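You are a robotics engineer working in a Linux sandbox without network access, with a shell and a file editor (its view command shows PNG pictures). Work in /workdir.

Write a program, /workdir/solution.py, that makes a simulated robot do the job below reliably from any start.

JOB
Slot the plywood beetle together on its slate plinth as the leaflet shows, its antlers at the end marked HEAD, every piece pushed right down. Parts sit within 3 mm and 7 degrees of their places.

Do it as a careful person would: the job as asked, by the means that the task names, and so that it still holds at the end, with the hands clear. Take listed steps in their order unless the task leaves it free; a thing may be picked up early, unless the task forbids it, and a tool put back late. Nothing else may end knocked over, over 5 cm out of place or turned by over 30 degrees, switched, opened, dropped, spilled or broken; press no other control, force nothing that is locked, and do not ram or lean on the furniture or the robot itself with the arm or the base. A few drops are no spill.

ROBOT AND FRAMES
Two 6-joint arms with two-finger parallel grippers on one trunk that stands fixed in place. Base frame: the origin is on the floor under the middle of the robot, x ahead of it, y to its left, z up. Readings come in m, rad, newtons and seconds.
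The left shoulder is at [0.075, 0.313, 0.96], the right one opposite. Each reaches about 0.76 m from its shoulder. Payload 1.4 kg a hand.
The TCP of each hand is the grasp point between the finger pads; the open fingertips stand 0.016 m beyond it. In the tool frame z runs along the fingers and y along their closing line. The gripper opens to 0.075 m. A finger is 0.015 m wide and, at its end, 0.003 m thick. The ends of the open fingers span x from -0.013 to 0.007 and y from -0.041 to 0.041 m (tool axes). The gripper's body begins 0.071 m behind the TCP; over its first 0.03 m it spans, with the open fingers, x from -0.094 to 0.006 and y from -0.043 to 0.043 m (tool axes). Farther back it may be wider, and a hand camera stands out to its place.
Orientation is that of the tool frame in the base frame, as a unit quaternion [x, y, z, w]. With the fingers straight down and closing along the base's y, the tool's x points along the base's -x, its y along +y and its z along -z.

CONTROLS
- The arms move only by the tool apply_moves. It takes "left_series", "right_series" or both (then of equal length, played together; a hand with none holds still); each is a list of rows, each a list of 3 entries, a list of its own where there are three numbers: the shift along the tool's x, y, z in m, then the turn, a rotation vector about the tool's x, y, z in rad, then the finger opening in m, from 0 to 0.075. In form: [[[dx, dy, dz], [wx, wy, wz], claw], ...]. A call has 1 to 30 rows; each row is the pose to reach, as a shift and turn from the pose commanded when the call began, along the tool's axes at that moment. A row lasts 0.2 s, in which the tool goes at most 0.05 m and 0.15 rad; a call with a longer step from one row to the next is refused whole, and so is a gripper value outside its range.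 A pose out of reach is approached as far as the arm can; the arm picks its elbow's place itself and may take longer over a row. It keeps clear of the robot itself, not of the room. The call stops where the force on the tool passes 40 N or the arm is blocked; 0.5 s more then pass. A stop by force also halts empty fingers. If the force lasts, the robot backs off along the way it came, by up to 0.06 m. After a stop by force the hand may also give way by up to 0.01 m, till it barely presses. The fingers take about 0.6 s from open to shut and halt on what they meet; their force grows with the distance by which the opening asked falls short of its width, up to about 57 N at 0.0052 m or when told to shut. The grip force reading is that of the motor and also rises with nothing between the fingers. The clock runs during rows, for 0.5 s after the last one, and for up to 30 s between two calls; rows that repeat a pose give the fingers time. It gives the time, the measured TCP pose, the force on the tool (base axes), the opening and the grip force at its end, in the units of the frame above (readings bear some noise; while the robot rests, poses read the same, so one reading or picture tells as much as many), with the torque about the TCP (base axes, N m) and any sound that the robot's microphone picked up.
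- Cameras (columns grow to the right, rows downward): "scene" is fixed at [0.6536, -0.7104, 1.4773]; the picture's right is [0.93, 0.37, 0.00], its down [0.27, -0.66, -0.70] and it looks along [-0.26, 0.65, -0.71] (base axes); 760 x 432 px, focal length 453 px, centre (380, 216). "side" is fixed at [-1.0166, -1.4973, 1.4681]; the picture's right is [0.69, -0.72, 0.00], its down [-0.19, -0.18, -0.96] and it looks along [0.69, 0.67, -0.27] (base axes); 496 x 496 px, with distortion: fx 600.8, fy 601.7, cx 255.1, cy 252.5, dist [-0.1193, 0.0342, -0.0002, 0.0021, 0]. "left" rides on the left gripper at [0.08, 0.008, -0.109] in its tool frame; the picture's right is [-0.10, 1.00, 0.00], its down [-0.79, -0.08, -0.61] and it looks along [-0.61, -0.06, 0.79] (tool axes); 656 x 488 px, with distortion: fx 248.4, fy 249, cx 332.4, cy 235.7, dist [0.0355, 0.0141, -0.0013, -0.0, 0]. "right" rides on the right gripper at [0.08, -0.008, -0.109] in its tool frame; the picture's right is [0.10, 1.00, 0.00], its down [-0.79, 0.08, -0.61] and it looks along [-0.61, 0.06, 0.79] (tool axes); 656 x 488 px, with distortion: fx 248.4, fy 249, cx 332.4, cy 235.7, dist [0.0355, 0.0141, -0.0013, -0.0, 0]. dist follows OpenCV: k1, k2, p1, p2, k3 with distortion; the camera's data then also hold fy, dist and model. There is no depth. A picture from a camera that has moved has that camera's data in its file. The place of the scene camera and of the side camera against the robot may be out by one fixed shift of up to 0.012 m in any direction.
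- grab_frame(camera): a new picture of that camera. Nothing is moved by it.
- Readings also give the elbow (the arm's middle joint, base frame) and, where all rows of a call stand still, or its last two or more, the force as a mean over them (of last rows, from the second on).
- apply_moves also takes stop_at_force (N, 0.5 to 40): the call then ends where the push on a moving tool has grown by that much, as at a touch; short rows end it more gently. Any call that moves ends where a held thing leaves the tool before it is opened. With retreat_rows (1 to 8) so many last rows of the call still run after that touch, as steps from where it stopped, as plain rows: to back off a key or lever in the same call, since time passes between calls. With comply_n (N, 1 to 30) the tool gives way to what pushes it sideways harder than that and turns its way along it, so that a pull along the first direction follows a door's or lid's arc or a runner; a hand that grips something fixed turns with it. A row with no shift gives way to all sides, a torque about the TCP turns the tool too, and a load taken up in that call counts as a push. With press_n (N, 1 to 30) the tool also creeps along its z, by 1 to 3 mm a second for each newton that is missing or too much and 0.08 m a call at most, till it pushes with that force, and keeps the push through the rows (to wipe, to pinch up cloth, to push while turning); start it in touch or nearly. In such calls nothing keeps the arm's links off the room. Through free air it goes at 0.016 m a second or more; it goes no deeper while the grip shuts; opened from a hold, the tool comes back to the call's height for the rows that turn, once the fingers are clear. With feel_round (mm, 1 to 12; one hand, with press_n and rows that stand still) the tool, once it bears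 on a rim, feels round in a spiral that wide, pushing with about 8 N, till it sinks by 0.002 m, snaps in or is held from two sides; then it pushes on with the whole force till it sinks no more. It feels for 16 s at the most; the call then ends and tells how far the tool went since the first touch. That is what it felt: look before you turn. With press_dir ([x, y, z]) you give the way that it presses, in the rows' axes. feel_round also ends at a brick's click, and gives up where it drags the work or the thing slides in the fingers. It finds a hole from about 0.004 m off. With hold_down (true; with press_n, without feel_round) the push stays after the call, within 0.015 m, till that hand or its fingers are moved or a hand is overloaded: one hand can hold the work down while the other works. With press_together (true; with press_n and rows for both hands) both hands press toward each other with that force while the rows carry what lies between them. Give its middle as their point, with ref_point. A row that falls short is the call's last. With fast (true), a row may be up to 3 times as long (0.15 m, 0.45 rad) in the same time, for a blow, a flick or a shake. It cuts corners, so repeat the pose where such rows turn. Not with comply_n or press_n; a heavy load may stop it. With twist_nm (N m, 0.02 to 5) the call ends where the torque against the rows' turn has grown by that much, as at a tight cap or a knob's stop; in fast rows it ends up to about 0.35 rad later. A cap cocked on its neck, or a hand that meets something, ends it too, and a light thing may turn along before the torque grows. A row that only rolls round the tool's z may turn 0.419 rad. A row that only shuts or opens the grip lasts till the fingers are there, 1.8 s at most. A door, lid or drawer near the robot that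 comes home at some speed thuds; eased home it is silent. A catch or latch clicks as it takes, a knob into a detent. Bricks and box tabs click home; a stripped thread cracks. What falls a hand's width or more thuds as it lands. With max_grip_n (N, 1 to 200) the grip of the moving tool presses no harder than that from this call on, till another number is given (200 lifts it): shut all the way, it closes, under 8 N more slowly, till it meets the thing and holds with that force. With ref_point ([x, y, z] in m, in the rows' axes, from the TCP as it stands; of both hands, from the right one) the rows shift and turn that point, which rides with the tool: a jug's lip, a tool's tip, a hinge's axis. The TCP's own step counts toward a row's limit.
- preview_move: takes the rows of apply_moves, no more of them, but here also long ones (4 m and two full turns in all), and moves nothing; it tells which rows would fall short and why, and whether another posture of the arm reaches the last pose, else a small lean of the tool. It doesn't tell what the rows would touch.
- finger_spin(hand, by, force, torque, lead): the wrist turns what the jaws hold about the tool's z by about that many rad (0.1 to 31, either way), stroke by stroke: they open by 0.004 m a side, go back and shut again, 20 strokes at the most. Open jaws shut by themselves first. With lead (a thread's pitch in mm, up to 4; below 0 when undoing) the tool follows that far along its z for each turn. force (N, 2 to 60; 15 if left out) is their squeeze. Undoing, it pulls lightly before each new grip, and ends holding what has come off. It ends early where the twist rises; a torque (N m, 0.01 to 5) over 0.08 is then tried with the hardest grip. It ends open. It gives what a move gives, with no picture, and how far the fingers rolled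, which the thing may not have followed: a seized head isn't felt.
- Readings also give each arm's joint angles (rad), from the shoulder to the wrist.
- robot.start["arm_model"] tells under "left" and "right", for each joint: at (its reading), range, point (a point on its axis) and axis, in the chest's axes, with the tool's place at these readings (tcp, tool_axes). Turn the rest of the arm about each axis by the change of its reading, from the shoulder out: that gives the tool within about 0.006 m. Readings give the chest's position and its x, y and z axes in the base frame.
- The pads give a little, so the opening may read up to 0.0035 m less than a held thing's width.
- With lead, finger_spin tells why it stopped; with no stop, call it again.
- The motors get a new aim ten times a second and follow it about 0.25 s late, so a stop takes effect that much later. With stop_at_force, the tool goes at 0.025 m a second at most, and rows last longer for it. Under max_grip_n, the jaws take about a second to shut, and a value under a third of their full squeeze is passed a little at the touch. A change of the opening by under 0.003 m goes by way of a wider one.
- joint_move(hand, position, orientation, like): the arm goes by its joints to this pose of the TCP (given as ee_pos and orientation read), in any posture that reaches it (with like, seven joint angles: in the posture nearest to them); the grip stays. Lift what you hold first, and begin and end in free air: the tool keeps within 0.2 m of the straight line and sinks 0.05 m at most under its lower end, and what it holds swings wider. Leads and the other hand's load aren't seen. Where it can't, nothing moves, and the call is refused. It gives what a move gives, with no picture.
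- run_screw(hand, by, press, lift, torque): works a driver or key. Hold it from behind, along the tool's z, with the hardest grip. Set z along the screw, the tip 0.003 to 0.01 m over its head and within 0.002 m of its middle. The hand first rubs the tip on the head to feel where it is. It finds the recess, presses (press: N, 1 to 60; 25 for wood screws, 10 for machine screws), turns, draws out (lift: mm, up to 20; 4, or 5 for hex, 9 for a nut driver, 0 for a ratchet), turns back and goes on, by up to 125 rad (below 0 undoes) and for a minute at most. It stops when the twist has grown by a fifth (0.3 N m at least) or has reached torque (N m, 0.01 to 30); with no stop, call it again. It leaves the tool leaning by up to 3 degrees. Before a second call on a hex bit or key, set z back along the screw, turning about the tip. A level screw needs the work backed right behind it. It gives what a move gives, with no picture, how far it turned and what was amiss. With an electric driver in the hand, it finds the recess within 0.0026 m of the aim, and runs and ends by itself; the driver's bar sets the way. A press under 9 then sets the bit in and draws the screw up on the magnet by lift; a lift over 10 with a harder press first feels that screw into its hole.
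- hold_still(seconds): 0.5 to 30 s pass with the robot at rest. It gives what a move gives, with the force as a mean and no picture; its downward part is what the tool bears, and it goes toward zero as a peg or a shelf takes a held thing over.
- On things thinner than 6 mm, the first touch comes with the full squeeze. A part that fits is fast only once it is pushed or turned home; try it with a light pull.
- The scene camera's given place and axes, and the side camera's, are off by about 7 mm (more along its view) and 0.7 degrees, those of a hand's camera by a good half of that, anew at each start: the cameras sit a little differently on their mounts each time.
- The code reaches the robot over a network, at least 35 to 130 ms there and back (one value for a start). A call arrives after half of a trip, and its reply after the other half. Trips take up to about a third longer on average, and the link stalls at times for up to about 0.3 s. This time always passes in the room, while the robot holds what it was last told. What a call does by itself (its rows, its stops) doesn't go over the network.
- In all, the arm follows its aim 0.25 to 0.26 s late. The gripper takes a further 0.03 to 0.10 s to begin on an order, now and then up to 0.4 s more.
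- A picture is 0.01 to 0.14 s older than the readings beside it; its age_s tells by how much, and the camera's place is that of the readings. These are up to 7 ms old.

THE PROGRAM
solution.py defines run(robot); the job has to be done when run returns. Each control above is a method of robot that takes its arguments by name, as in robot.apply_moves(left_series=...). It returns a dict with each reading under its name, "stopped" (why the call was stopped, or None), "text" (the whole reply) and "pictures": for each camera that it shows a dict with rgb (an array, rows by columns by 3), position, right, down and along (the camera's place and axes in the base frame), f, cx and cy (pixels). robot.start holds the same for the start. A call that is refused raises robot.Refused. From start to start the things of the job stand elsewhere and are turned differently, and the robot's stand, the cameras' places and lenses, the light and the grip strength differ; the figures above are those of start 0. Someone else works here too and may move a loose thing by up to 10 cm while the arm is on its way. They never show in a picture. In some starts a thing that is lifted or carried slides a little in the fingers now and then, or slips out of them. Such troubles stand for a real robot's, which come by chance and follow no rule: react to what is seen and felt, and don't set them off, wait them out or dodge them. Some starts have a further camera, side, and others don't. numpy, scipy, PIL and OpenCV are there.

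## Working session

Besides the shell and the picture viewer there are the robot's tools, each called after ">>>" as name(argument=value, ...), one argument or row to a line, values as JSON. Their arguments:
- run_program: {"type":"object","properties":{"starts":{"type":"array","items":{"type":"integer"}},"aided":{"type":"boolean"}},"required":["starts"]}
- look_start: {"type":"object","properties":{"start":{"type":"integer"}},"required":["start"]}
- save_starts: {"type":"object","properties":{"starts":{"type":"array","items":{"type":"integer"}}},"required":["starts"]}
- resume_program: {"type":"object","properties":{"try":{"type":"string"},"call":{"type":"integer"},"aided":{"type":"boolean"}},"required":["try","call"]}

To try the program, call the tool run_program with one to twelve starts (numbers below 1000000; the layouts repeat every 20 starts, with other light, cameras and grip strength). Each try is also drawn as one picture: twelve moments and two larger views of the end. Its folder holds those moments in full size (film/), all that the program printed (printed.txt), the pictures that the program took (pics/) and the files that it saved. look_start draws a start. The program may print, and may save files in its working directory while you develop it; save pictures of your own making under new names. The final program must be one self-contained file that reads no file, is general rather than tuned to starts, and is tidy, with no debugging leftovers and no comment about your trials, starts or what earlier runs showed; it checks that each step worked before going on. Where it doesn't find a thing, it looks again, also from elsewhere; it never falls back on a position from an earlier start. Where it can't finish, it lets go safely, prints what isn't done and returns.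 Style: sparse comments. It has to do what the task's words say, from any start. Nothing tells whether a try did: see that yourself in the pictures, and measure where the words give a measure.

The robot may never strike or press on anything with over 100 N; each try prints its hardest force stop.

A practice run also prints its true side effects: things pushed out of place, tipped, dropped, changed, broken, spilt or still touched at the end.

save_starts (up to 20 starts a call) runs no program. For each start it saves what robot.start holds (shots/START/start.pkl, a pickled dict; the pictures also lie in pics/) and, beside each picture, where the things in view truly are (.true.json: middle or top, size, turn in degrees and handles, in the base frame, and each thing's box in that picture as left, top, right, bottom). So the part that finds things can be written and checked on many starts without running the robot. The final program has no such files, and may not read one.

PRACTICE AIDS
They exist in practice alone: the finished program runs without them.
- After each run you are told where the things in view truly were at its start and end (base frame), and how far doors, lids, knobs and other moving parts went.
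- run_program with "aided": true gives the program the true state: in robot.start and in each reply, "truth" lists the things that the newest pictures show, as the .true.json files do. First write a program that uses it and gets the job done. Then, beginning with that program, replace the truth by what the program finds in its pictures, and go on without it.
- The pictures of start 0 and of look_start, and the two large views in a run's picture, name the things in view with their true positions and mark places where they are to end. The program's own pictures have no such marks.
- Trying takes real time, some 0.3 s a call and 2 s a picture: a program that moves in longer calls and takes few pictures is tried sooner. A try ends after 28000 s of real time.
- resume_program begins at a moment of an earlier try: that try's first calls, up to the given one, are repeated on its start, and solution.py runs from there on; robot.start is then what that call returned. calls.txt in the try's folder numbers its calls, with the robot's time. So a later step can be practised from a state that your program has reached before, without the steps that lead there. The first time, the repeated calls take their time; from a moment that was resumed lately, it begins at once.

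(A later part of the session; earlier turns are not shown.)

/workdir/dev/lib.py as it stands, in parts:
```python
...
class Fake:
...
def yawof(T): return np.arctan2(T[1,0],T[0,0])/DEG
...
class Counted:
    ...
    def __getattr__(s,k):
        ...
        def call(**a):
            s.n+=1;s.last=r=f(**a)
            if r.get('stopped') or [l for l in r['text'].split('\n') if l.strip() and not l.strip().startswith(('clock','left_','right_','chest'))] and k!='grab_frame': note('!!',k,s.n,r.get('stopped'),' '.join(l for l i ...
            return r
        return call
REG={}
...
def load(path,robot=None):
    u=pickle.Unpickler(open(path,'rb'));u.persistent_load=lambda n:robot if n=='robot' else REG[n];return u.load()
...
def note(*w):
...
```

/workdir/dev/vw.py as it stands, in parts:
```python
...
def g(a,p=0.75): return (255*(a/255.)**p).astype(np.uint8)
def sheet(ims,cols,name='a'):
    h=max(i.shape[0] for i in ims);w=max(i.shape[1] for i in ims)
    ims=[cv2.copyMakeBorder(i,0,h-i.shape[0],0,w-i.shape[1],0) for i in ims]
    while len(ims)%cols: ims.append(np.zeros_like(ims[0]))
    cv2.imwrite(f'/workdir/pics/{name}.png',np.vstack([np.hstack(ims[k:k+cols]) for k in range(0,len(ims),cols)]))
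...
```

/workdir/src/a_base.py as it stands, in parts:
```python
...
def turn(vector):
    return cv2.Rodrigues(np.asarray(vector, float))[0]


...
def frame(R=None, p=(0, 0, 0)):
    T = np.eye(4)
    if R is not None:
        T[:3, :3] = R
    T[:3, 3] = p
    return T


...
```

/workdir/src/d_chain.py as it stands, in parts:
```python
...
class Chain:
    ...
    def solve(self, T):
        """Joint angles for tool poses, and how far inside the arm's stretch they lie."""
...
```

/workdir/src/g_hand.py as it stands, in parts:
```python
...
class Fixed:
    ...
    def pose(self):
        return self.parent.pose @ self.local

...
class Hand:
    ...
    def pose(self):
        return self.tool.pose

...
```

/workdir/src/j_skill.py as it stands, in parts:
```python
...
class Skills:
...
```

```bash
cd /workdir/runs; for s in 63 54 51 62; do echo "== $s"; wc -l 015_start$s/log.txt; tail -n 2 015_start$s/log.txt | cut -c1-200; done; cat 015_start63/log.txt | cut -c1-330; cat 015_start62/log.txt | cut -c1-220 | head -90
```

```text
== 63
6 015_start63/log.txt
  49 !! apply_moves 13 None left joints allow a turn about the tool's z of: [1.396, -2.793]
  57 !! apply_moves 15 None right joints allow a turn about the tool's z of: [2.793, -1.396]
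== 54
544 015_start54/log.txt
1033 LOOK 107 l left 0.62/1139
1033 seated wing case [ -0.6   0.   -0.3  -5.    0.8 -10.5] [ 0.4  0.5  0.6 16.5  7.4  9.9]
== 51
627 015_start51/log.txt
1219 !! apply_moves 404 None left joints allow a turn about the tool's z of: [1.396, -2.793]
1222 !! apply_moves 405 None right joints allow a turn about the tool's z of: [2.967, -1.222]
== 62
179 015_start62/log.txt
 408 LOOK 50 r peck 0.62/1683 held 0.56/139 [  1.8   0.2  -5.2   3.4 -15.6   4.2]
 408 seen [ 2.4  5.5 11.  14.6 -3.5  6. ]
   1 !! apply_moves 2 None left hand out of reach, approached as far as the arm can: row 4 (row 4: joint 4 at its end (1 is at the shoulder); short by 0.014 m and 0.017 rad) left joints allow a turn about the tool's z of: [2.443, -1.745]
  16 !! apply_moves 5 None right hand out of reach, approached as far as the arm can: row 5 (row 5: joint 4 at its end (1 is at the shoulder); short by 0.03 m and 0.017 rad) right joints allow a turn about the tool's z of: [1.745, -2.443]
  30 !! apply_moves 8 None left joints allow a turn about the tool's z of: [2.967, -1.222]
  40 !! apply_moves 11 None right joints allow a turn about the tool's z of: [1.222, -2.967]
  49 !! apply_moves 13 None left joints allow a turn about the tool's z of: [1.396, -2.793]
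  57 !! apply_moves 15 None right joints allow a turn about the tool's z of: [2.793, -1.396]
   1 !! apply_moves 2 None left hand out of reach, approached as far as the arm can: row 3 (row 3: joint 4 at its end (1 is at the shoulder); short by 0.013 m and 0.017 rad) left joints allow a turn about the tool's z of
  18 !! apply_moves 5 None right hand out of reach, approached as far as the arm can: row 4 (row 4: joint 4 at its end (1 is at the shoulder); short by 0.02 m and 0.017 rad) right joints allow a turn about the tool's z o
  34 !! apply_moves 8 None left joints allow a turn about the tool's z of: [2.967, -1.222]
  45 !! apply_moves 11 None right joints allow a turn about the tool's z of: [1.222, -2.967]
  54 !! apply_moves 13 None left joints allow a turn about the tool's z of: [1.396, -2.793]
  65 !! apply_moves 15 None right joints allow a turn about the tool's z of: [2.793, -1.396]
  76 ===== 0 call 16 leg arch right cost 1.0 lean 0 tilt -24 [14.4  0.  47.2]
  81 !! apply_moves 17 None right joints allow a turn about the tool's z of: [3.665, -0.524]
  84 LOOK 1 r above leg arch 0.60/1609
  87 !! apply_moves 19 None right joints allow a turn about the tool's z of: [3.665, -0.524]
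  87 grasp miss [-2.1  0.  -1.6] [0. 0. 0. 0. 0. 0.]
  89 !! apply_moves 20 None right joints allow a turn about the tool's z of: [3.665, -0.524]
  92 !! apply_moves 21 None right joints allow a turn about the tool's z of: [3.665, -0.524]
  92 width 0.0055
  98 !! apply_moves 22 None left joints allow a turn about the tool's z of: [1.396, -2.967]
 105 !! apply_moves 23 None right joints allow a turn about the tool's z of: [1.396, -2.793]
 106 watch 3.4 [-0.1 -1.5  2.2  0.1 -0.4  0.5]
 111 !! apply_moves 24 None left joints allow a turn about the tool's z of: [1.571, -2.618]
 113 LOOK 2 l entry 0.57/1501 held 0.55/114 [ 1.2  0.  -0.1 -1.9 -5.1 -0.4]
 115 LOOK 3 r entry 0.60/1376 held 0.62/147 [-0.4  0.   0.9 -2.  -4.5  1.9]
 120 !! apply_moves 27 None right joints allow a turn about the tool's z of: [1.396, -1.047]
 120 peck [-0.9 -1.3  9.2 -1.7 -2.   1.2] [2.2 2.  6.5] [-1.6  0.2 -1.3  0.   0.   0. ]
 123 LOOK 4 r peck 0.61/1336 held 0.59/145 [-0.4  0.   0.9 -2.2 -5.   2.3]
 123 seen [-1.7 -1.  10.7 -4.2 -0.8 -1.4]
 128 !! apply_moves 29 None right joints allow a turn about the tool's z of: [1.396, -1.047]
 128 peck [ 0.2  2.6 10.9 10.3 -3.6 -2.9] [2.5 2.5 5.8] [-0.1 -0.1 -1.3  0.   0.  -0.7]
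 130 LOOK 5 l peck 0.56/1461 held 0.49/113 [ -0.8   0.    0.8  -2.3 -10.8   2.5]
 132 LOOK 6 r peck 0.60/1371 held 0.61/146 [ -0.4   0.    0.9  -2.2 -10.2   2.7]
 132 seen [ 0.   2.7 10.6 10.9 -8.5 -1.9]
 137 !! apply_moves 32 None right joints allow a turn about the tool's z of: [1.396, -0.873]
 137 peck [ 1.7 -0.5  9.1  4.6 -6.4  3.9] [1.2 1.1 3.4] [-1.5 -1.7 -1.3  0.   0.  -1.7]
 140 LOOK 7 r peck 0.61/1359 held 0.57/136 [ -0.3   0.    0.9  -2.6 -10.1   2.7]
 140 seen [ 1.5 -0.5  9.3  2.2 -6.6  2.7]
 146 !! apply_moves 34 None right joints allow a turn about the tool's z of: [1.396, -0.873]
 146 peck [-0.9 -2.  11.1  0.2  1.7  5.6] [2.4 2.4 5. ] [-2.1 -0.6 -1.3  0.   0.  -0.3]
 148 LOOK 8 r peck 0.60/1344 held 0.59/136 [ -0.2   0.    0.9  -2.7 -10.4   2.7]
 148 seen [-0.8 -2.2 11.2 -1.6  1.1  5.8]
 153 !! apply_moves 36 None right joints allow a turn about the tool's z of: [1.396, -0.873]
 153 peck [-0.6  0.6 11.1 -3.3 -1.4 -2.1] [0.5 0.5 4.6] [-0.5  0.3 -1.3  0.   0.   2.5]
 156 LOOK 9 l peck 0.56/1471 held 0.49/117 [ -0.8   0.    0.4  -2.8 -10.2   2.8]
 158 LOOK 10 r peck 0.61/1354 held 0.58/136 [ -0.4   0.    0.7  -2.4 -10.8   2.9]
 158 seen [-1.   0.5 10.6 -2.9 -1.7 -0.8]
 164 !! apply_moves 39 None right joints allow a turn about the tool's z of: [1.396, -0.873]
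 164 peck [ 1.9 -0.8 10.  -2.2 -1.8 -0.8] [2.8 3.2 5.7] [-0.3 -0.1 -1.3  0.   0.   2.2]
 166 LOOK 11 r peck 0.60/1408 held 0.58/136 [ -0.3   0.    0.8  -2.4 -11.    3. ]
 166 seen [ 2.1 -0.7 10.6 -2.3 -2.3  0.3]
 171 !! apply_moves 41 None right joints allow a turn about the tool's z of: [1.396, -1.047]
 171 peck [-0.5  0.5 10.8 -0.7 -2.2 -4.6] [ 0.  -2.   4.4] [-1.2  1.4 -1.3  0.   0.   2.3]
 173 LOOK 12 r peck 0.61/1343 held 0.60/135 [ -0.2   0.    0.8  -2.2 -11.5   3.1]
 173 seen [-0.2  0.9 10.7 -2.1 -2.9 -4.5]
 178 !! apply_moves 43 None right joints allow a turn about the tool's z of: [1.396, -1.047]
 178 peck [-0.7 -0.4  9.8 -4.6 -3.3  2.5] [2.7 2.7 5.9] [-1.4  1.1 -1.3  0.   0.   0.1]
 180 LOOK 13 l peck 0.57/1454 held 0.52/119 [ -0.6   0.    0.6  -2.3 -16.6   3.1]
 182 LOOK 14 r peck 0.60/1356 held 0.58/136 [ -0.3   0.    0.6  -2.4 -15.6   3.2]
 182 seen [-0.9 -0.5  9.6 -3.  -7.2  2.3]
 188 !! apply_moves 46 None right joints allow a turn about the tool's z of: [1.396, -1.047]
 188 peck [-1.5 -1.2 10.7 -3.3  1.5  2.3] [4.4 5.2 5.1] [-1.   1.  -1.3  0.   0.   1.2]
 190 LOOK 15 r peck 0.61/1338 held 0.59/136 [ -0.2   0.    0.7  -2.4 -16.3   3.4]
 190 seen [-1.7 -1.5 10.8 -4.7  0.6  2.2]
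 195 !! apply_moves 48 None right joints allow a turn about the tool's z of: [1.396, -0.873]
 195 peck [-0.6  0.9 10.8 -4.6  2.5 -0.1] [2.8 2.5 6. ] [ 0.8  1.  -1.3  0.   0.   2.3]
 197 LOOK 16 r peck 0.61/1348 held 0.60/135 [ -0.1   0.    0.7  -2.2 -17.    3.4]
 197 seen [-0.6  0.9 10.8 -4.   1.5 -0.4]
 203 !! apply_moves 50 None right joints allow a turn about the tool's z of: [1.396, -0.873]
 203 peck [-0.3 -0.4 10.4 -3.4  3.5 -0.6] [ 1.7 -0.2  1.9] [ 0.7  0.5 -1.3  0.   0.   2.2]
 206 LOOK 17 l peck 0.55/1422 held 0.48/117 [  0.4   0.    0.2  -2.2 -21.2   3.3]
 208 LOOK 18 r peck 0.61/1320 held 0.60/136 [  0.1   0.    0.5  -2.3 -22.5   3.4]
 208 seen [-0.1 -0.5 10.2 -5.6 -1.7 -0.1]
 213 !! apply_moves 53 None right joints allow a turn about the tool's z of: [1.396, -0.873]
 213 peck [ 1.  -0.2  4.2 -2.3 -1.5  3.4] [0.7 0.  2.6] [ 0.9  0.7 -1.3  0.   0.   2.1]
 215 !! apply_moves 54 None right joints allow a turn about the tool's z of: [1.396, -0.873]
 215 down [ 1.1 -0.1  0.6 -1.7 -1.3  3.3] [2.6 2.3 3.1]
 218 !! apply_moves 55 None right joints allow a turn about the tool's z of: [1.396, -1.047]
 218 pressed [ 2.7  0.2 -1.2  1.8 -6.2  5.5] [ 1.3  0.5 11.7]
 221 !! apply_moves 56 None right joints allow a turn about the tool's z of: [1.396, -1.047]
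 222 LOOK 19 l down 0.56/1404 held 0.47/88 [  0.9   0.    0.2  -2.3 -25.8   3.5]
 222 seen [ 1.1  0.2  0.3 -1.6 -1.8  2.8]
 224 !! apply_moves 58 None right joints allow a turn about the tool's z of: [1.396, -1.047]
 225 !! apply_moves 59 None right joints allow a turn about the tool's z of: [1.396, -1.222]
 227 LOOK 20 l left 0.56/1499
 227 seated leg arch [  0.4  -0.3   0.1 -33.2  -3.5   4.2] [ 0.3  0.4  0.4 15.5  3.5  4.6]
 227 ===== 1 call 60 leg arch right cost 0.6 lean 0 tilt -18 [13.2  0.  47.2]
 231 !! apply_moves 61 None right joints allow a turn about the tool's z of: [3.665, -0.524]
 233 LOOK 21 r above leg arch 0.53/1717
 235 !! apply_moves 63 None right joints allow a turn about the tool's z of: [3.491, -0.524]
 235 grasp miss [-1.2 -1.3  1.5] [ 0.9  0.7 -1.3  0.   0.   2.1]
 239 !! apply_moves 64 None right joints allow a turn about the tool's z of: [3.491, -0.524]
 242 !! apply_moves 65 None right joints allow a turn about the tool's z of: [3.665, -0.524]
 242 width 0.0055
 251 !! apply_moves 66 None right joints allow a turn about the tool's z of: [1.396, -2.793]
```

```bash
cd /workdir; python - <<'E'
import re
s=open('dev/lib.py').read()
old=s[s.index("            if r.get('stopped') or [l for l"):s.index("            return r\n        return call")]
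new="""            t=' '.join(l for l in r['text'].split('\\n') if l.strip() and not l.strip().startswith(('clock','left_','right_','chest')) and 'joints allow' not in l)
            if k!='grab_frame' and (t or r.get('stopped')): note('!!',k,s.n,r.get('stopped'),t[:260])
"""
open('dev/lib.py','w').write(s.replace(old,new))
E
cat > dev/lg <<'E'
#!/bin/bash
grep -v 'None [a-z]* joints allow' /workdir/runs/$1*/log.txt | cut -c1-${2:-170}
E
chmod +x dev/lg; cd dev; python - <<'E'
from lib import *
K=Skills(Fake(3))
for h in K.hands:
    print(h.chain.limits.T, h.q)
    for x,y,z,pitch,yaw in SURVEY:
        R = turn(Z * h.outward * yaw * DEG) @ turn(-Y * pitch * DEG) @ DOWN
        print(h.chain.solve(frame(R,(x,h.outward*y,z))))
K,n=load('/workdir/runs/015_start63/c00.pkl')
for s in K.scene.slabs: print(s.name,s.found,s.pose[:3,3],yawof(s.pose))
E
ls /workdir/runs/015_start63/pics; cat /workdir/runs/015_start63/calls.txt | cut -c1-200
```

```text
[[-3.02 -3.11  0.03 -1.3  -1.54 -2.06]
 [ 2.58  0.49  2.81  1.78  1.54  2.06]] [ 0.67 -1.5   1.5   1.56  0.02  0.66]
(array([-0.29, -1.26,  0.88,  1.81,  0.04, -0.29]), np.float64(0.04948494072575266))
(array([-0.19, -1.21,  0.99,  1.52,  0.27, -0.76]), np.float64(0.062012826025469314))
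(array([-0.39, -1.1 ,  0.9 ,  1.63, -0.11,  0.65]), np.float64(0.05147806575155478))
[[-2.58 -3.11  0.03 -1.3  -1.54 -2.06]
 [ 3.02  0.49  2.81  1.78  1.54  2.06]] [ 0.58 -1.23  1.19  1.6   0.01  0.58]
(array([ 0.29, -1.26,  0.88,  1.81, -0.04,  0.29]), np.float64(0.04945043901021634))
(array([ 0.19, -1.21,  0.99,  1.52, -0.27,  0.76]), np.float64(0.06200826577114926))
(array([ 0.39, -1.1 ,  0.9 ,  1.63,  0.11, -0.65]), np.float64(0.05143097419040288))
rack True [ 0.39 -0.29  0.74] -2.2193812992277433
rack True [0.41 0.29 0.74] -2.1355635845313636
plinth False [0.   0.   0.74] 0.0
000_left.json
000_left.png
000_right.json
000_right.png
000_scene.json
000_scene.png
000_side.json
000_side.png
003_left.json
003_left.png
007_right.json
007_right.png
011_left.json
011_left.png
015_right.json
015_right.png
018_left.json
018_left.png
021_right.json
021_right.png
1 0.9 s joint_move
2 2.3 s apply_moves
3 2.4 s grab_frame
4 7.5 s joint_move
5 9.1 s apply_moves
6 9.1 s grab_frame
7 13.9 s joint_move
8 15.9 s apply_moves
9 16.0 s grab_frame
10 19.8 s joint_move
11 21.8 s apply_moves
12 21.9 s grab_frame
13 28.3 s apply_moves
14 28.4 s grab_frame
15 34.7 s apply_moves
16 34.8 s grab_frame
```

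```bash
cd /workdir; for s in 54 51; do echo == $s; dev/lg 015_start$s | awk '/=====/{if(n)print n, "pecks",p,"looks",l; n=$0;p=0;l=0} / peck \[/{p++} /LOOK/{l++} END{print n,"pecks",p,"looks",l}' | cut -c1-130; dev/lg 015_start$s | grep '!!' | cut -c1-200; done
```

```text
== 54
  74 ===== 0 call 16 leg arch right cost 0.2 lean 0 tilt -12 [ 3.7  0.  46.2] pecks 5 looks 10
 180 ===== 1 call 44 leg arch right cost 0.0 lean 0 tilt 0 [-6.  0. 47.] pecks 6 looks 12
 264 ===== 2 call 71 leg arch right cost 0.0 lean 0 tilt 0 [-6.  0. 47.] pecks 13 looks 21
 404 ===== 3 call 115 spine right cost 0.0 lean 0 tilt 0 [ 3.  0. 31.] pecks 1 looks 5
 455 ===== 4 call 133 large rib left cost 0.3 lean 0 tilt -6 [15.4  0.  50.7] pecks 1 looks 5
 496 ===== 5 call 152 large rib left cost 0.5 lean 0 tilt -12 [-11.5   0.   51.5] pecks 1 looks 5
 535 ===== 6 call 172 large rib left cost 0.7 lean 0 tilt 12 [-23.1   0.   41.1] pecks 2 looks 7
 597 ===== 7 call 198 middle rib left cost 0.3 lean 0 tilt 6 [13.7  0.  41.7] pecks 2 looks 7
 663 ===== 8 call 224 middle rib left cost 0.7 lean 0 tilt 12 [-22.    0.   36.2] pecks 1 looks 5
 724 ===== 9 call 245 neck shield left cost 0.3 lean 0 tilt 6 [14.   0.  38.7] pecks 1 looks 5
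 773 ===== 10 call 263 tail rib left cost 2.6 lean 0 tilt 24 [-20.9   0.   32.3] pecks 1 looks 5
 824 ===== 11 call 283 antlers left cost 0.2 lean 0 tilt 6 [10.7  0.  32.3] pecks 1 looks 5
 868 ===== 12 call 300 head piece left cost 0.5 lean 0 tilt 12 [11.8  0.  31.1] pecks 1 looks 5
 919 ===== 13 call 318 wing case right cost 0.3 lean 0 tilt -6 [14.5  0.  42.7] pecks 1 looks 5
 981 ===== 14 call 338 wing case right cost 0.3 lean 0 tilt -6 [14.5  0.  42.7] pecks 1 looks 5
   1 !! apply_moves 2 None left hand out of reach, approached as far as the arm can: row 3 (row 3: joint 4 at its end (1 is at the shoulder); short by 0.032 m and 0.035 r
  16 !! apply_moves 5 None right hand out of reach, approached as far as the arm can: row 5 (row 5: joint 4 at its end (1 is at the shoulder); short by 0.022 m and 0.017 
== 51
  77 ===== 0 call 16 leg arch right cost 0.0 lean 0 tilt 0 [-6.  0. 47.] pecks 18 looks 29
 299 ===== 1 call 76 leg arch right cost 0.0 lean 0 tilt 0 [-6.  0. 47.] pecks 17 looks 26
 467 ===== 2 call 130 leg arch left cost 6.1 lean 6 tilt 42 [-45.4   0.   53.4] pecks 3 looks 8
 513 ===== 3 call 152 spine right cost 0.5 lean 0 tilt 12 [-15.6   0.   53.9] pecks 4 looks 10
 585 ===== 4 call 181 large rib left cost 0.3 lean 0 tilt -6 [15.4  0.  50.7] pecks 1 looks 5
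 643 ===== 5 call 201 large rib left cost 0.3 lean 0 tilt 6 [-15.4   0.   50.7] pecks 1 looks 5
 690 ===== 6 call 219 large rib left cost 0.4 lean 0 tilt 12 [11.5  0.  51.5] pecks 1 looks 5
 740 ===== 7 call 238 middle rib left cost 0.3 lean 0 tilt -6 [-13.7   0.   41.7] pecks 1 looks 5
 799 ===== 8 call 258 middle rib left cost 0.7 lean 0 tilt 6 [-22.    0.   36.9] pecks 1 looks 5
 838 ===== 9 call 276 neck shield left cost 0.3 lean 0 tilt 0 [14.  0. 39.] pecks 1 looks 5
 878 ===== 10 call 295 tail rib left cost 0.8 lean 0 tilt -18 [-12.9   0.   31.5] pecks 1 looks 5
 929 ===== 11 call 313 antlers left cost 0.2 lean 0 tilt 0 [14.  0. 32.] pecks 1 looks 5
 994 ===== 12 call 331 head piece left cost 0.5 lean 0 tilt -12 [-11.8   0.   31.1] pecks 1 looks 5
1053 ===== 13 call 348 wing case right cost 1.7 lean 0 tilt 18 [-14.2   0.   50.1] pecks 1 looks 5
1114 ===== 14 call 367 wing case right cost 1.8 lean 0 tilt 24 [-18.5   0.   46.5] pecks 1 looks 5
1173 ===== 15 call 387 name plate right cost 2.6 lean 0 tilt 30 [-17.3   0.   42. ] pecks 1 looks 5
   2 !! apply_moves 2 None left hand out of reach, approached as far as the arm can: row 3 (row 3: joint 4 at its end (1 is at the shoulder); short by 0.014 m and 0.017 r
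  17 !! apply_moves 5 None right hand out of reach, approached as far as the arm can: row 7 (row 7: joint 4 at its end (1 is at the shoulder); short by 0.024 m and 0.0 ra
```

View /workdir/runs/015_start51/film.png

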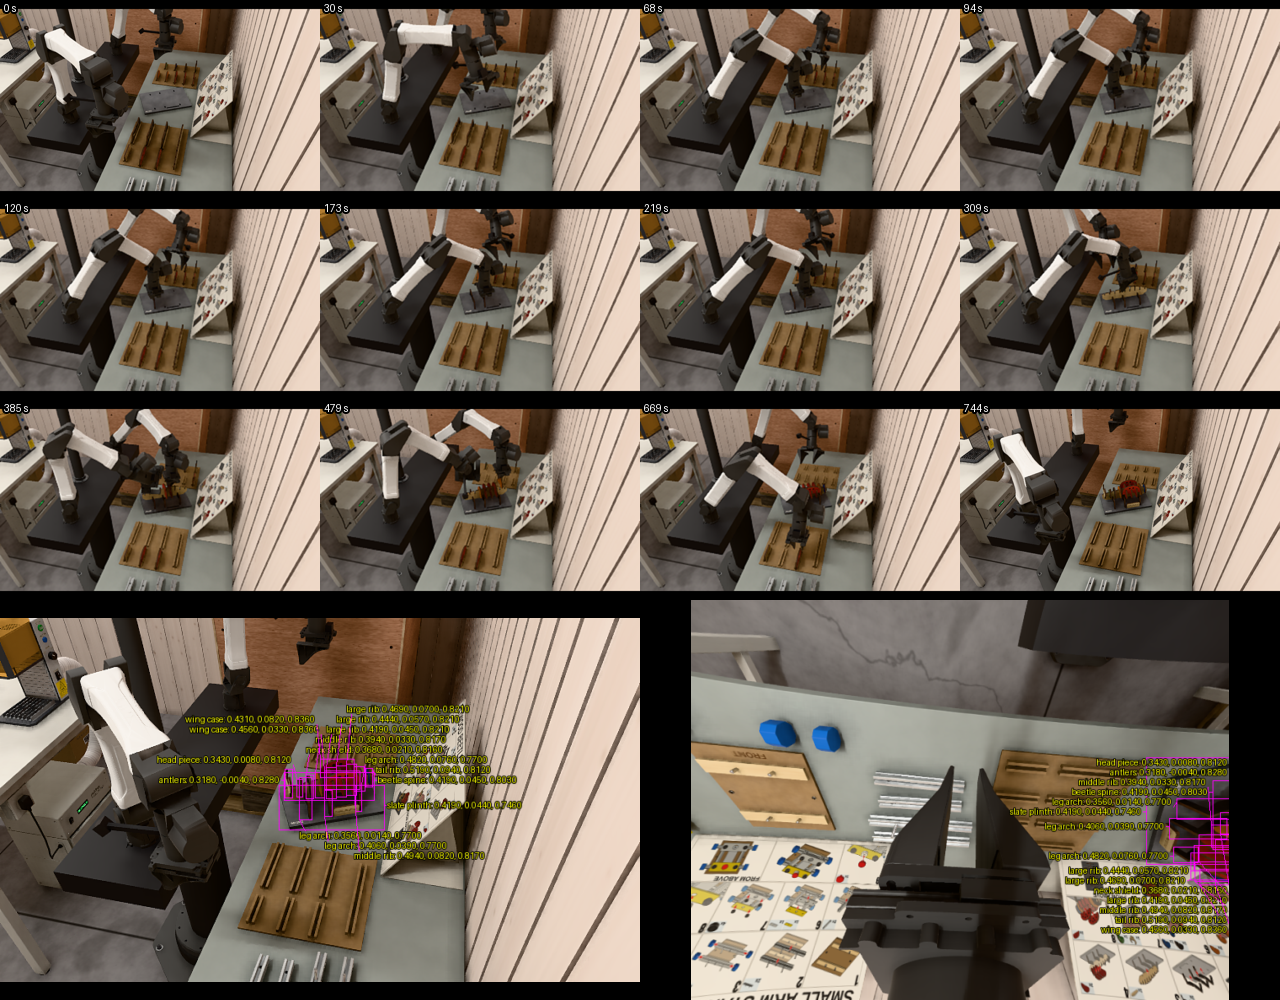

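```bash
cd /workdir; dev/lg 015_start51 140 | grep -v LOOK | head -95; dev/lg 015_start51 | tail -22
```

```text
   2 !! apply_moves 2 None left hand out of reach, approached as far as the arm can: row 3 (row 3: joint 4 at its end (1 is at the shoulder)
  17 !! apply_moves 5 None right hand out of reach, approached as far as the arm can: row 7 (row 7: joint 4 at its end (1 is at the shoulder
  77 ===== 0 call 16 leg arch right cost 0.0 lean 0 tilt 0 [-6.  0. 47.]
  86 grasp miss [-3.5 -0.5 -2. ] [0. 0. 0. 0. 0. 0.]
  88 grasp miss [ 2.1 -0.5 -0.4] [-2.7  0.8 -1.6  0.   0.   0. ]
  95 width 0.0055
 115 watch 4.9 [-0.2 -0.9  1.1  1.5 -0.6  1.6]
 137 peck [ 1.8 -0.8  8.9 -2.6 -3.2 -0.2] [-2.1 -3.1  4.6] [-1.3 -0.3 -1.9  0.   0.   0. ]
 138 seen [ 1.2 -1.3  9.1 -4.7 -7.6  2.4]
 145 peck [-0.1  1.2  9.3  2.3 -3.3 -3.4] [ 0.5 -0.4  4.7] [ 0.   0.4 -1.9  0.   0.   1.2]
 149 seen [ 0.3  1.4  9.9  2.2 -5.6 -1.7]
 156 peck [-0.2 -1.1  9.1 -0.8 -0.   1. ] [2.2 0.8 4.1] [-1.   0.9 -1.9  0.   0.   0.3]
 158 seen [-0.8 -0.8  8.8 -0.9 -0.9  1.6]
 164 peck [-0.7 -0.6  9.1  0.5  4.8  1.5] [-0.4 -1.6  4.3] [-0.7  0.5 -1.9  0.   0.   1.2]
 167 seen [-1.1 -0.6  8.8  0.5  3.9  2.4]
 173 peck [-0.1 -0.   9.8 -0.3  5.6 -0.5] [ 0.8 -1.1  4.5] [-0.4 -0.4 -1.9  0.   0.   2.3]
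 176 seen [ 0.4 -0.2 10.1 -0.5  4.2 -1.5]
 183 peck [ 0.8  1.1 10.1  2.6 -3.5 -1.5] [ 1.2 -0.7  5. ] [-0.3 -0.3 -1.9  0.   0.   1.6]
 185 seen [ 0.3  1.2 10.   3.1 -2.4  0.4]
 191 peck [ 0.1 -0.5  9.5  0.6 -1.4  0.2] [ 0.2 -1.6  4.2] [-1.2  0.2 -1.9  0.   0.   1.8]
 192 seen [-0.2 -0.5  9.5  0.3 -2.9  1.1]
 199 peck [-0.7 -0.8 10.5  1.6  2.9 -0.9] [ 1.2 -0.2  4.1] [-1.   0.  -1.9  0.   0.   2.3]
 203 seen [ 0.2 -0.4 10.   1.9 -0.4 -2.4]
 209 peck [ 0.1 -0.4 10.   3.8  0.9 -5.6] [ 1.5 -0.4  4.6] [-0.8  0.1 -1.9  0.   0.   1.1]
 211 seen [ 0.  -0.5  9.7  3.9 -1.9 -4.1]
 216 peck [-0.8  0.6 10.   3.6  3.1  3. ] [ 1.2 -0.7  4.6] [-0.6  0.  -1.9  0.   0.  -0.9]
 218 seen [-1.4  0.2  9.7  2.8  3.2  2.7]
 224 peck [ 2.5 -0.1  9.4  1.9 -2.4  3. ] [2.3 0.9 6.4] [-1.  -1.1 -1.9  0.   0.   0.5]
 227 seen [ 2.7  0.  10.2  1.4  0.3  3.4]
 233 peck [-0.3  0.   9.5 -0.6  4.3  1. ] [ 1.3 -0.6  4.1] [-0.5  1.1 -1.9  0.   0.   2.1]
 235 seen [-0.7 -0.3  8.9 -1.1  4.3  1.3]
 241 peck [ 0.2  0.9  9.6  3.4 -2.4 -1.1] [ 1.5 -1.1  5.7] [-0.4  0.8 -1.9  0.   0.   2.8]
 242 seen [ 0.4  0.9  9.2  3.8 -1.6 -0.3]
 248 peck [ 0.3 -0.5  9.1  0.6 -3.7 -5.1] [2. 0. 4.] [-0.7  1.  -1.9  0.   0.   2.6]
 252 seen [  1.4   0.    9.8   0.7 -10.3  -4.1]
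 258 peck [-1.1 -0.2  8.2  0.9 -2.6 -4.8] [ 0.4 -0.1  5.3] [-0.4  2.1 -1.9  0.   0.   0.6]
 260 seen [-1.4  0.1  8.4  1.9 -4.5 -3.7]
 265 peck [-0.2  0.   9.6  1.   4.7 -2.2] [ 1.1 -1.3  4.8] [-0.7  0.9 -1.9  0.   0.  -1.3]
 267 seen [-1.  -0.2  9.2  0.2  3.3 -1.6]
 273 peck [ 0.6  0.5 10.6  4.8 -3.3  1. ] [ 1.4 -0.2  5.5] [-0.7  0.5 -1.9  0.   0.  -2.1]
 276 seen [ 1.   0.5 10.5  4.3  1.9  0.6]
 282 peck [-1.4 -0.1  6.4  2.2 -0.9  0.3] [ 0.  -1.5  4.4] [-0.8  0.9 -1.9  0.   0.  -1.8]
 284 seen [-1.4 -0.2  6.5  2.4 -2.6  0.5]
 287 down [-1.2 -0.3  0.3 -0.   0.5  1.7] [-3.1 -5.7  5. ]
 290 pressed [-3.2  0.3 -1.5  0.6 10.6  2.6] [ 1.9  0.2 12. ]
 294 seen [-0.1  0.4 -0.4 -0.5 -0.6 -2.6]
 299 seated leg arch [  0.2   0.   -0.4 -13.7  -0.8  -0. ] [ 0.4  0.4  0.5 15.1  4.2  4.2]
 299 ===== 1 call 76 leg arch right cost 0.0 lean 0 tilt 0 [-6.  0. 47.]
 308 grasp miss [-0.7  0.6  1.4] [-0.8  0.6 -1.9  0.   0.  -1.8]
 315 width 0.0053
 335 watch 6.7 [-0.2 -1.2  1.4  1.  -0.6  1.7]
 351 peck [-1.2 -1.3 10.  -5.5  1.6  4.5] [ 0.  -1.7  3.3] [-1.2  1.2 -0.8  0.   0.  -1.8]
 352 seen [-1.6 -1.5 10.4 -2.5 -0.2  3.5]
 357 peck [ 1.3 -0.1  9.9  1.1 -2.7  1.1] [4.7 0.7 4.3] [-0.2 -0.3 -0.8  0.   0.  -0.1]
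 360 seen [ 1.6 -0.3  9.9  2.3 -8.   2.2]
 365 peck [-0.5  1.4 10.2  4.6 -1.4 -5.2] [-0.2 -0.7  5.7] [ 0.3  0.9 -0.8  0.   0.   1.1]
 367 seen [-0.4  1.6 10.5  4.8 -1.6 -4. ]
 372 peck [-0.4 -1.2 10.9 -1.3  4.6  3.9] [ 1.4 -1.3  5. ] [-1.   0.8 -0.8  0.   0.  -1. ]
 373 seen [-0.6 -1.1 10.9 -1.1  4.4  2.6]
 378 peck [ 0.5  0.2 10.3 -1.4 -2.9 -1.8] [ 0.1 -1.4  4.3] [-0.2  0.1 -0.8  0.   0.   0.3]
 381 seen [ 0.9  0.3  9.6 -1.  -3.9 -2.8]
 385 peck [ 0.1 -0.4  8.7 -3.3 -0.   2. ] [ 0.1 -1.7  3.9] [-0.3  0.5 -0.8  0.   0.  -1.1]
 387 seen [ 0.1 -0.   9.1 -2.3 -2.   1.7]
 393 peck [-0.2  2.4 10.7  9.1 -1.4  0.8] [-0.1 -0.6  4.9] [-0.2  0.5 -0.8  0.   0.  -0.2]
 394 seen [-0.3  2.5 10.4 10.7 -1.3  1. ]
 399 peck [ 0.3 -2.  10.3 -2.8 -2.6 -2.3] [-0.4 -1.1  4.3] [-2.2  0.7 -0.8  0.   0.   0.3]
 402 seen [ 1.3 -2.3  9.8 -2.9  5.2 -1.8]
 407 peck [-1.1 -0.6  8.9 -2.8  1.5 -1.5] [1.9 1.2 4.1] [-0.1  1.3 -0.8  0.   0.  -0.6]
 408 seen [-1.3 -0.3  8.6 -1.7  3.1 -0.9]
 413 peck [ 0.3  0.9  9.4  2.9 -0.5 -3.8] [ 2.1 -0.1  4. ] [-0.   0.2 -0.8  0.   0.  -1. ]
 414 seen [ 0.4  0.9  9.3  3.7 -0.8 -2.8]
 419 peck [ 0.2  0.4  9.4 -3.2  2.7  5.1] [3.2 1.2 4.4] [-0.3  0.4 -0.8  0.   0.  -2.4]
 422 seen [ 0.7  0.4  9.3 -2.8  4.3  2.2]
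 428 peck [ 0.1  0.9  9.   1.2 -1.8 -0.9] [ 1.2 -0.1  4.4] [-0.4  0.7 -0.8  0.   0.  -1.3]
 429 seen [-0.1  1.3  8.9  1.7 -2.2  1.3]
 433 peck [ 0.  -1.8  9.1 -2.3  0.9  4.1] [1.5 0.4 4.4] [-1.4  0.7 -0.8  0.   0.  -0.6]
 435 seen [ 0.2 -1.7  9.  -2.8  1.1  2.4]
 438 peck [ 0.4 -0.3  8.8 -6.   2.  -1.9] [-0.3 -2.1  4.1] [ 0.   0.6 -0.8  0.   0.   0.5]
 441 seen [ 0.5 -0.1  8.7 -4.9  0.5 -1. ]
 446 peck [ 0.4  0.   8.4 -4.1 -0.6 -1.2] [0.2 0.1 3.9] [ 0.1  0.7 -0.8  0.   0.   0. ]
 447 seen [ 0.5  0.1  8.  -3.4 -0.3 -1. ]
 451 peck [-0.2  0.6  7.8  0.1 -1.9 -1.2] [-3.3 -4.   3. ] [ 0.1  0.9 -0.8  0.   0.  -0.5]
 453 seen [ 0.2  0.4  7.5 -0.2 -2.5 -2.1]
 457 peck [-0.5 -0.1  3.2 -1.5 -0.1 -2.4] [ 0.7 -0.4  1.5] [-0.   1.  -0.8  0.   0.  -1.6]
 461 pressed [-1.6  1.3 -2.5  2.2 11.1 -2.5] [-3.9 -3.4 10. ]
 464 seen [ 0.   0.   0.3 -3.1  6.5 -2.8]
 467 seated leg arch [ 0.2  0.1 -0.  -1.3  0.8 -0.2] [ 0.3  0.4  0.6 11.5  4.3  4. ]
 467 ===== 2 call 130 leg arch left cost 6.1 lean 6 tilt 42 [-45.4   0.   53.4]
 476 grasp miss [-1.1 -0.4  1.3] [0. 0. 0. 0. 0. 0.]
 480 width 0.0053
 483 watch 2.5 [ 0.6 -1.2  1.9  0.   0.5 -0. ]
 495 peck [ 1.4  0.2  9.4  2.7 -8.5 -5.1] [-0.9  0.7  7.1] [-0.4 -0.8  1.1  0.   0.   0. ]
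 496 seen [ 2.8 -0.3 10.6  5.2 -9.4 -6.3]
 499 peck [-2.2  1.  10.6  0.2 -9.3 -0.4] [-3.3  1.1  8.4] [ 1.1 -2.6  1.1  0.   0.  -3.1]
 502 seen [ -2.    0.9  10.    1.1 -11.7  -1.4]
1151 peck [ 1.1  0.8 27.7  3.7 -2.4  2.6] [ 0.1 -0.4  0.1] [-1.2  0.6 -0.6  0.   0.  -0.9]
1153 down [ 2.   1.6 21.   6.6 -9.5  3.8] [3.1 1.7 0.4]
1155 down [-0.7  1.3 10.9  5.7 -4.9  3.6] [3.4 2.9 0.6]
1158 down [-1.6  2.4 -1.7 10.6  0.3  5. ] [-1.7 -1.5  1.8]
1162 pressed [-3.5  2.8 -4.7 10.8  8.3  5.7] [-6.1 -5.   9.7]
1167 LOOK 127 l down 0.49/1025 held 0.47/76 [ 0.1 -0.1 -0.8 -0.3 -6.4  4. ] middle rib 0.34/46 large rib 0.34/50
1167 seen [-0.   1.8 -1.4 14.9 -2.8  4.2]
1172 LOOK 128 l left 0.53/1286
1172 seated wing case [-0.4  0.1  0.1 -8.   1.1  3.2] [ 0.3  0.4  0.5 11.6  6.5  8.5]
1173 ===== 15 call 387 name plate right cost 2.6 lean 0 tilt 30 [-17.3   0.   42. ]
1179 LOOK 129 r above name plate 0.57/1021
1180 grasp miss [-2.2 -1.6 -0.1] [ 0.3  1.3 -0.6  0.   0.  -0.9]
1184 width 0.0051
1191 watch 15.5 [ 0.  -1.2  1.6  1.1 -0.7 -1.3]
1199 LOOK 130 l entry 0.48/1123 held 0.00/0 [0. 0. 0. 0. 0. 0.] middle rib 0.34/46 middle rib 0.35/47 large rib 0.28/45 large rib 0.27/41
1201 LOOK 131 r entry 0.57/1093 held 0.52/72 [-0.4 -0.   0.2  0.1 -5.4  2.3]
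1205 peck [-0.3  0.2  2.6  0.2  3.2  2.1] [ 1.7 -0.6  2. ] [-1.5  0.  -0.7  0.   0.  -0.9]
1208 pressed [-2.9  1.1 -2.6 -5.3  9.4  5.4] [-0.5 -1.6 11.5]
1212 LOOK 132 l down 0.47/1058 held 0.00/0 [-0.4 -0.   0.2  0.1 -5.4  2.3] middle rib 0.34/48
1212 seen [-0.2  0.6 -0.6 -1.5  0.6  0.8]
1216 LOOK 133 l left 0.48/1164 large rib 0.28/49 large rib 0.21/43
1216 seated name plate [0. 0. 0. 0. 0. 0.] [ 0.4  0.4  1.  34.9  5.2  7. ]
```

```bash
cd /workdir; dev/lg 015_start62 140 | awk '/===== 1/{f=1} f' | grep -v '^ *[0-9]* seen' | head -60; dev/lg 015_start54 140 | grep -v LOOK | grep -v '^ *[0-9]* peck' | sed -n 3,45p
```

```text
 227 ===== 1 call 60 leg arch right cost 0.6 lean 0 tilt -18 [13.2  0.  47.2]
 233 LOOK 21 r above leg arch 0.53/1717
 235 grasp miss [-1.2 -1.3  1.5] [ 0.9  0.7 -1.3  0.   0.   2.1]
 242 width 0.0055
 253 LOOK 22 l entry 0.57/1542 held 0.59/88 [-1.2  0.   0.9 -1.1 -1.9 -0.7]
 255 LOOK 23 r entry 0.61/1786 held 0.56/140 [0.2 0.1 1.  2.  0.3 4. ]
 260 peck [ 1.   0.  10.2  1.6  0.2  0.7] [0.8 0.  6.7] [-0.2 -0.3 -0.1  0.   0.   2.1]
 262 LOOK 24 r peck 0.62/1684 held 0.57/141 [ 0.3  0.1  1.3  2.1 -0.5  4.1]
 268 peck [ 0.4  0.6 11.5 -1.7  1.2  0.8] [2.7 2.1 6.6] [-0.2  0.1 -0.1  0.   0.   3.5]
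 270 LOOK 25 l peck 0.57/1511 held 0.61/88 [-0.   0.1  0.6  1.9 -1.8  4.2]
 272 LOOK 26 r peck 0.61/1675 held 0.57/140 [ 0.2  0.2  0.8  2.6 -2.7  4.3]
 277 peck [-0.5 -0.5 10.8 -0.9 -1.3 -0.3] [4.4 3.1 6.9] [-0.4 -0.1 -0.1  0.   0.   3.4]
 279 LOOK 27 r peck 0.61/1688 held 0.57/142 [ 0.2  0.2  0.9  2.6 -3.6  4.2]
 285 peck [ 0.3 -0.8 10.8 -2.2 -3.  -0.3] [5.2 4.  6.6] [-0.1 -0.  -0.1  0.   0.   3.3]
 286 LOOK 28 r peck 0.62/1689 held 0.56/141 [ 0.2  0.2  0.9  2.4 -4.4  4.2]
 291 peck [ 1.3 -1.3 10.8 -2.7  0.5 -0.4] [5.7 3.9 6.2] [-0.   0.3 -0.1  0.   0.   4. ]
 293 LOOK 29 l peck 0.57/1479 held 0.59/85 [-0.1  0.2  0.6  2.3 -3.3  4.2]
 295 LOOK 30 r peck 0.62/1695 held 0.58/140 [ 0.5  0.2  0.6  2.5 -4.   4.3]
 300 peck [-0.2  0.7 10.6 -0.3 -1.7 -0.3] [4.8 3.6 6. ] [-0.2  1.8 -0.1  0.   0.   3.4]
 302 LOOK 31 r peck 0.61/1680 held 0.57/138 [ 0.5  0.2  0.7  2.7 -4.8  4.1]
 308 peck [ 0.1  1.9 10.6 -1.5 -2.4 -2.5] [6.2 3.9 6. ] [-0.4  1.5 -0.1  0.   0.   4.2]
 309 LOOK 32 r peck 0.61/1681 held 0.59/137 [ 0.5  0.2  0.8  3.  -5.5  4.1]
 314 peck [-0.   0.6 10.7  2.2 -1.6 -3.7] [5.3 3.3 7.1] [-1.   0.2 -0.1  0.   0.   3. ]
 316 LOOK 33 l peck 0.57/1535 held 0.63/74 [ 0.4  0.2  0.6  3.  -6.6  4.1]
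 318 LOOK 34 r peck 0.61/1685 held 0.54/138 [ 0.5  0.2  0.8  3.  -6.6  4. ]
 324 peck [ 0.1 -1.2 10.8 -4.  -3.2 -3.5] [3.4 2.1 6.1] [-1.1  0.  -0.1  0.   0.   1.9]
 326 LOOK 35 r peck 0.62/1695 held 0.56/141 [ 0.5  0.2  0.9  2.9 -7.5  4. ]
 332 peck [-0.   1.3 10.8 -3.1 -3.3  1.1] [5.6 3.8 5.5] [-0.6  1.  -0.1  0.   0.  -0.3]
 334 LOOK 36 r peck 0.62/1679 held 0.59/142 [ 0.5  0.2  1.   3.1 -8.   4. ]
 339 peck [-0.1 -0.9 10.9 -1.4 -1.5 -0.6] [4.3 3.3 4.8] [-0.9 -0.2 -0.1  0.   0.  -0.4]
 340 LOOK 37 l peck 0.57/1540 held 0.60/82 [ 0.3  0.2  0.4  3.1 -6.2  4. ]
 342 LOOK 38 r peck 0.62/1679 held 0.56/138 [ 0.5  0.2  0.5  3.1 -7.1  4.1]
 348 peck [ 1.4  2.2 10.6  8.9 -5.2  0.5] [1.6 1.6 5.8] [-0.6  0.  -0.1  0.   0.   0. ]
 350 LOOK 39 r peck 0.62/1682 held 0.58/139 [ 0.7  0.2  0.6  3.1 -8.   4. ]
 355 peck [-1.1 -2.6 10.5 -0.6  1.   2.4] [5.5 3.9 7.4] [-2.6 -1.  -0.1  0.   0.   0.5]
 356 LOOK 40 r peck 0.62/1665 held 0.54/138 [ 0.8  0.2  0.6  3.1 -8.8  4. ]
 362 peck [-0.2 -0.5 10.5 -6.  -0.8  1.1] [4.5 3.5 5.6] [-0.6  0.3 -0.1  0.   0.   1.8]
 363 LOOK 41 l peck 0.57/1529 held 0.64/72 [  0.8   0.2   0.3   3.1 -14.9   4. ]
 365 LOOK 42 r peck 0.62/1677 held 0.56/139 [  1.2   0.2   0.5   3.1 -14.7   4. ]
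 370 peck [ 1.4  0.7 10.6  3.4 -2.3  2.1] [1.4 0.8 4.7] [-0.4  0.7 -0.1  0.   0.   2.9]
 372 LOOK 43 r peck 0.62/1681 held 0.58/139 [  1.3   0.2   0.6   3.2 -15.1   4.1]
 376 peck [-1.4 -0.4 10.8 -2.7  2.8 -8.1] [4.8 2.4 6.8] [-1.7  0.8 -0.1  0.   0.   3.9]
 378 LOOK 44 r peck 0.62/1667 held 0.56/139 [  1.4   0.2   0.6   3.2 -15.9   4.1]
 383 peck [ 0.  -1.5 10.7 -3.6 -1.9  4.4] [6.7 4.8 5.1] [-0.3  0.2 -0.1  0.   0.   1. ]
 384 LOOK 45 l peck 0.57/1504 held 0.62/76 [  0.9   0.2   0.3   3.2 -15.1   4.2]
 386 LOOK 46 r peck 0.62/1653 held 0.54/140 [  1.3   0.2   0.5   3.2 -16.5   4.2]
 391 peck [ 0.5  2.5 10.4  3.  -1.2 -1.1] [2.8 1.7 3.9] [ 0.7  1.2 -0.1  0.   0.   2.4]
 393 LOOK 47 r peck 0.62/1668 held 0.59/142 [  1.4   0.2   0.6   3.3 -17.7   4.2]
 398 peck [ 0.1 -1.5 10.8 -5.8  4.3 -0.1] [1.9 1.3 6.9] [-0.8 -0.4 -0.1  0.   0.   1.5]
 400 LOOK 48 r peck 0.61/1682 held 0.55/140 [  1.5   0.2   0.7   3.3 -18.5   4.2]
 405 peck [ 2.7  5.3 16.7 13.6 -6.8  5.1] [5.5 1.9 7.7] [-0.   0.8 -0.1  0.   0.   2.4]
 407 LOOK 49 l peck 0.56/1482 held 0.57/86 [  1.4   0.2  -5.    3.3 -13.7   4.3]
 408 LOOK 50 r peck 0.62/1683 held 0.56/139 [  1.8   0.2  -5.2   3.4 -15.6   4.2]
  74 ===== 0 call 16 leg arch right cost 0.2 lean 0 tilt -12 [ 3.7  0.  46.2]
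  85 grasp miss [-3.3  0.8 -1. ] [0. 0. 0. 0. 0. 0.]
  87 grasp miss [ 0.7 -0.2 -1.1] [-2.3  1.6 -0.8  0.   0.   0. ]
  94 width 0.0054
 109 watch 3.6 [ 0.1 -1.9  2.4  0.6 -0.7  1.5]
 130 seen [-0.9 -1.7 10.5  2.  -0.1  3.9]
 140 seen [-0.3  2.  10.6  7.7 -2.2  1.1]
 148 seen [ 0.9  1.3 10.9  6.7 -3.3  3.3]
 158 seen [-1.  -1.7 10.6  0.  -0.3 -2. ]
 166 down [ 0.3 -0.   0.9  0.7 -2.5  1.9] [1.4 0.8 3.6]
 169 pressed [ 1.9  0.  -1.3  5.2 -5.7  0.1] [-3.7 -3.6 11.7]
 173 seen [  0.4  -0.8   0.7   1.4 -13.6  -0.2]
 180 seated leg arch [ -0.2  -0.2   0.5 -28.3  -1.4   2.8] [ 0.3  0.4  0.5 17.4  4.1  4.8]
 180 ===== 1 call 44 leg arch right cost 0.0 lean 0 tilt 0 [-6.  0. 47.]
 188 grasp miss [-1.5 -1.   1. ] [-1.2  0.4 -1.7  0.   0.   3.1]
 195 width 0.0054
 215 seen [ 2.2  1.5 10.2 -4.  -2.6 -4.1]
 224 seen [-0.9  0.1  9.4 -2.7  6.  -3.6]
 231 seen [-0.5  0.7 10.3  0.   0.3  6. ]
 239 seen [-1.8 -0.2 10.4 -4.7  1.7 -0.7]
 247 seen [ 1.7  0.7 10.1 -1.8 -2.8  1.4]
 256 pressed [-0.  -1.8 -0.9 -2.7  0.  -3.6] [-1.3 -2.  11.4]
 260 seen [-0.1 -1.3  0.4  0.1  5.  -2.2]
 264 seated leg arch [-0.1 -0.   0.5 23.2  1.6  1.3] [ 0.3  0.4  0.5 20.   4.3  5. ]
 264 ===== 2 call 71 leg arch right cost 0.0 lean 0 tilt 0 [-6.  0. 47.]
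 272 grasp miss [-2.  -0.5  0.3] [-0.4  0.3 -0.9  0.   0.   2.6]
 277 width 0.0054
 285 watch 3.4 [-0.3 -1.3  1.9  0.4 -0.5  0.2]
 301 seen [ 0.3  0.9  9.9 -3.3  0.1  0.1]
 310 seen [ 0.5  1.3 10.6 -0.2 -5.4  1. ]
 318 seen [ 0.7 -0.2  9.6 -4.6 -0.1  3.1]
 326 seen [ 0.3 -1.3 10.7 -4.4  0.2 -8. ]
 335 seen [-0.7  0.9 10.9  0.6  8.9 -3.6]
 342 seen [ 0.1  0.5 10.4 -2.1  4.1  1.2]
 350 seen [-2.  -0.7 10.2 -3.6  0.3 -1.7]
 359 seen [ 1.7 -0.9 10.5 -6.8  7.  -1.9]
 366 seen [ 0.6  1.7 10.2  3.8 -1.8  2.4]
 372 seen [-0.5 -0.   9.7 -5.8  3.8  5.6]
 380 seen [-0.9 -0.3 10.  -1.1  0.6 -1. ]
 386 seen [ 0.8 -0.6  9.9 -3.7 -0.5  3.6]
 394 pressed [-0.5 -1.1 -0.7 -5.  -1.7 -2.4] [-0.6 -0.3 11.5]
 398 seen [-0.9 -0.7 -0.5 -4.2  3.8 -1.1]
 403 seated leg arch [-0.7  0.2 -0.1 44.4  3.2  2.1] [ 0.2  0.4  0.3 16.1  3.5  4.9]
```

```bash
cd /workdir/dev; python - <<'E'
import cv2,numpy as np
from vw import sheet,g
sheet([g(cv2.imread('/workdir/runs/015_start63/pics/%s.png'%n)) for n in ['003_left','007_right','011_left','015_right','018_left','021_right']],3)
E
```

```text
(no output)
```

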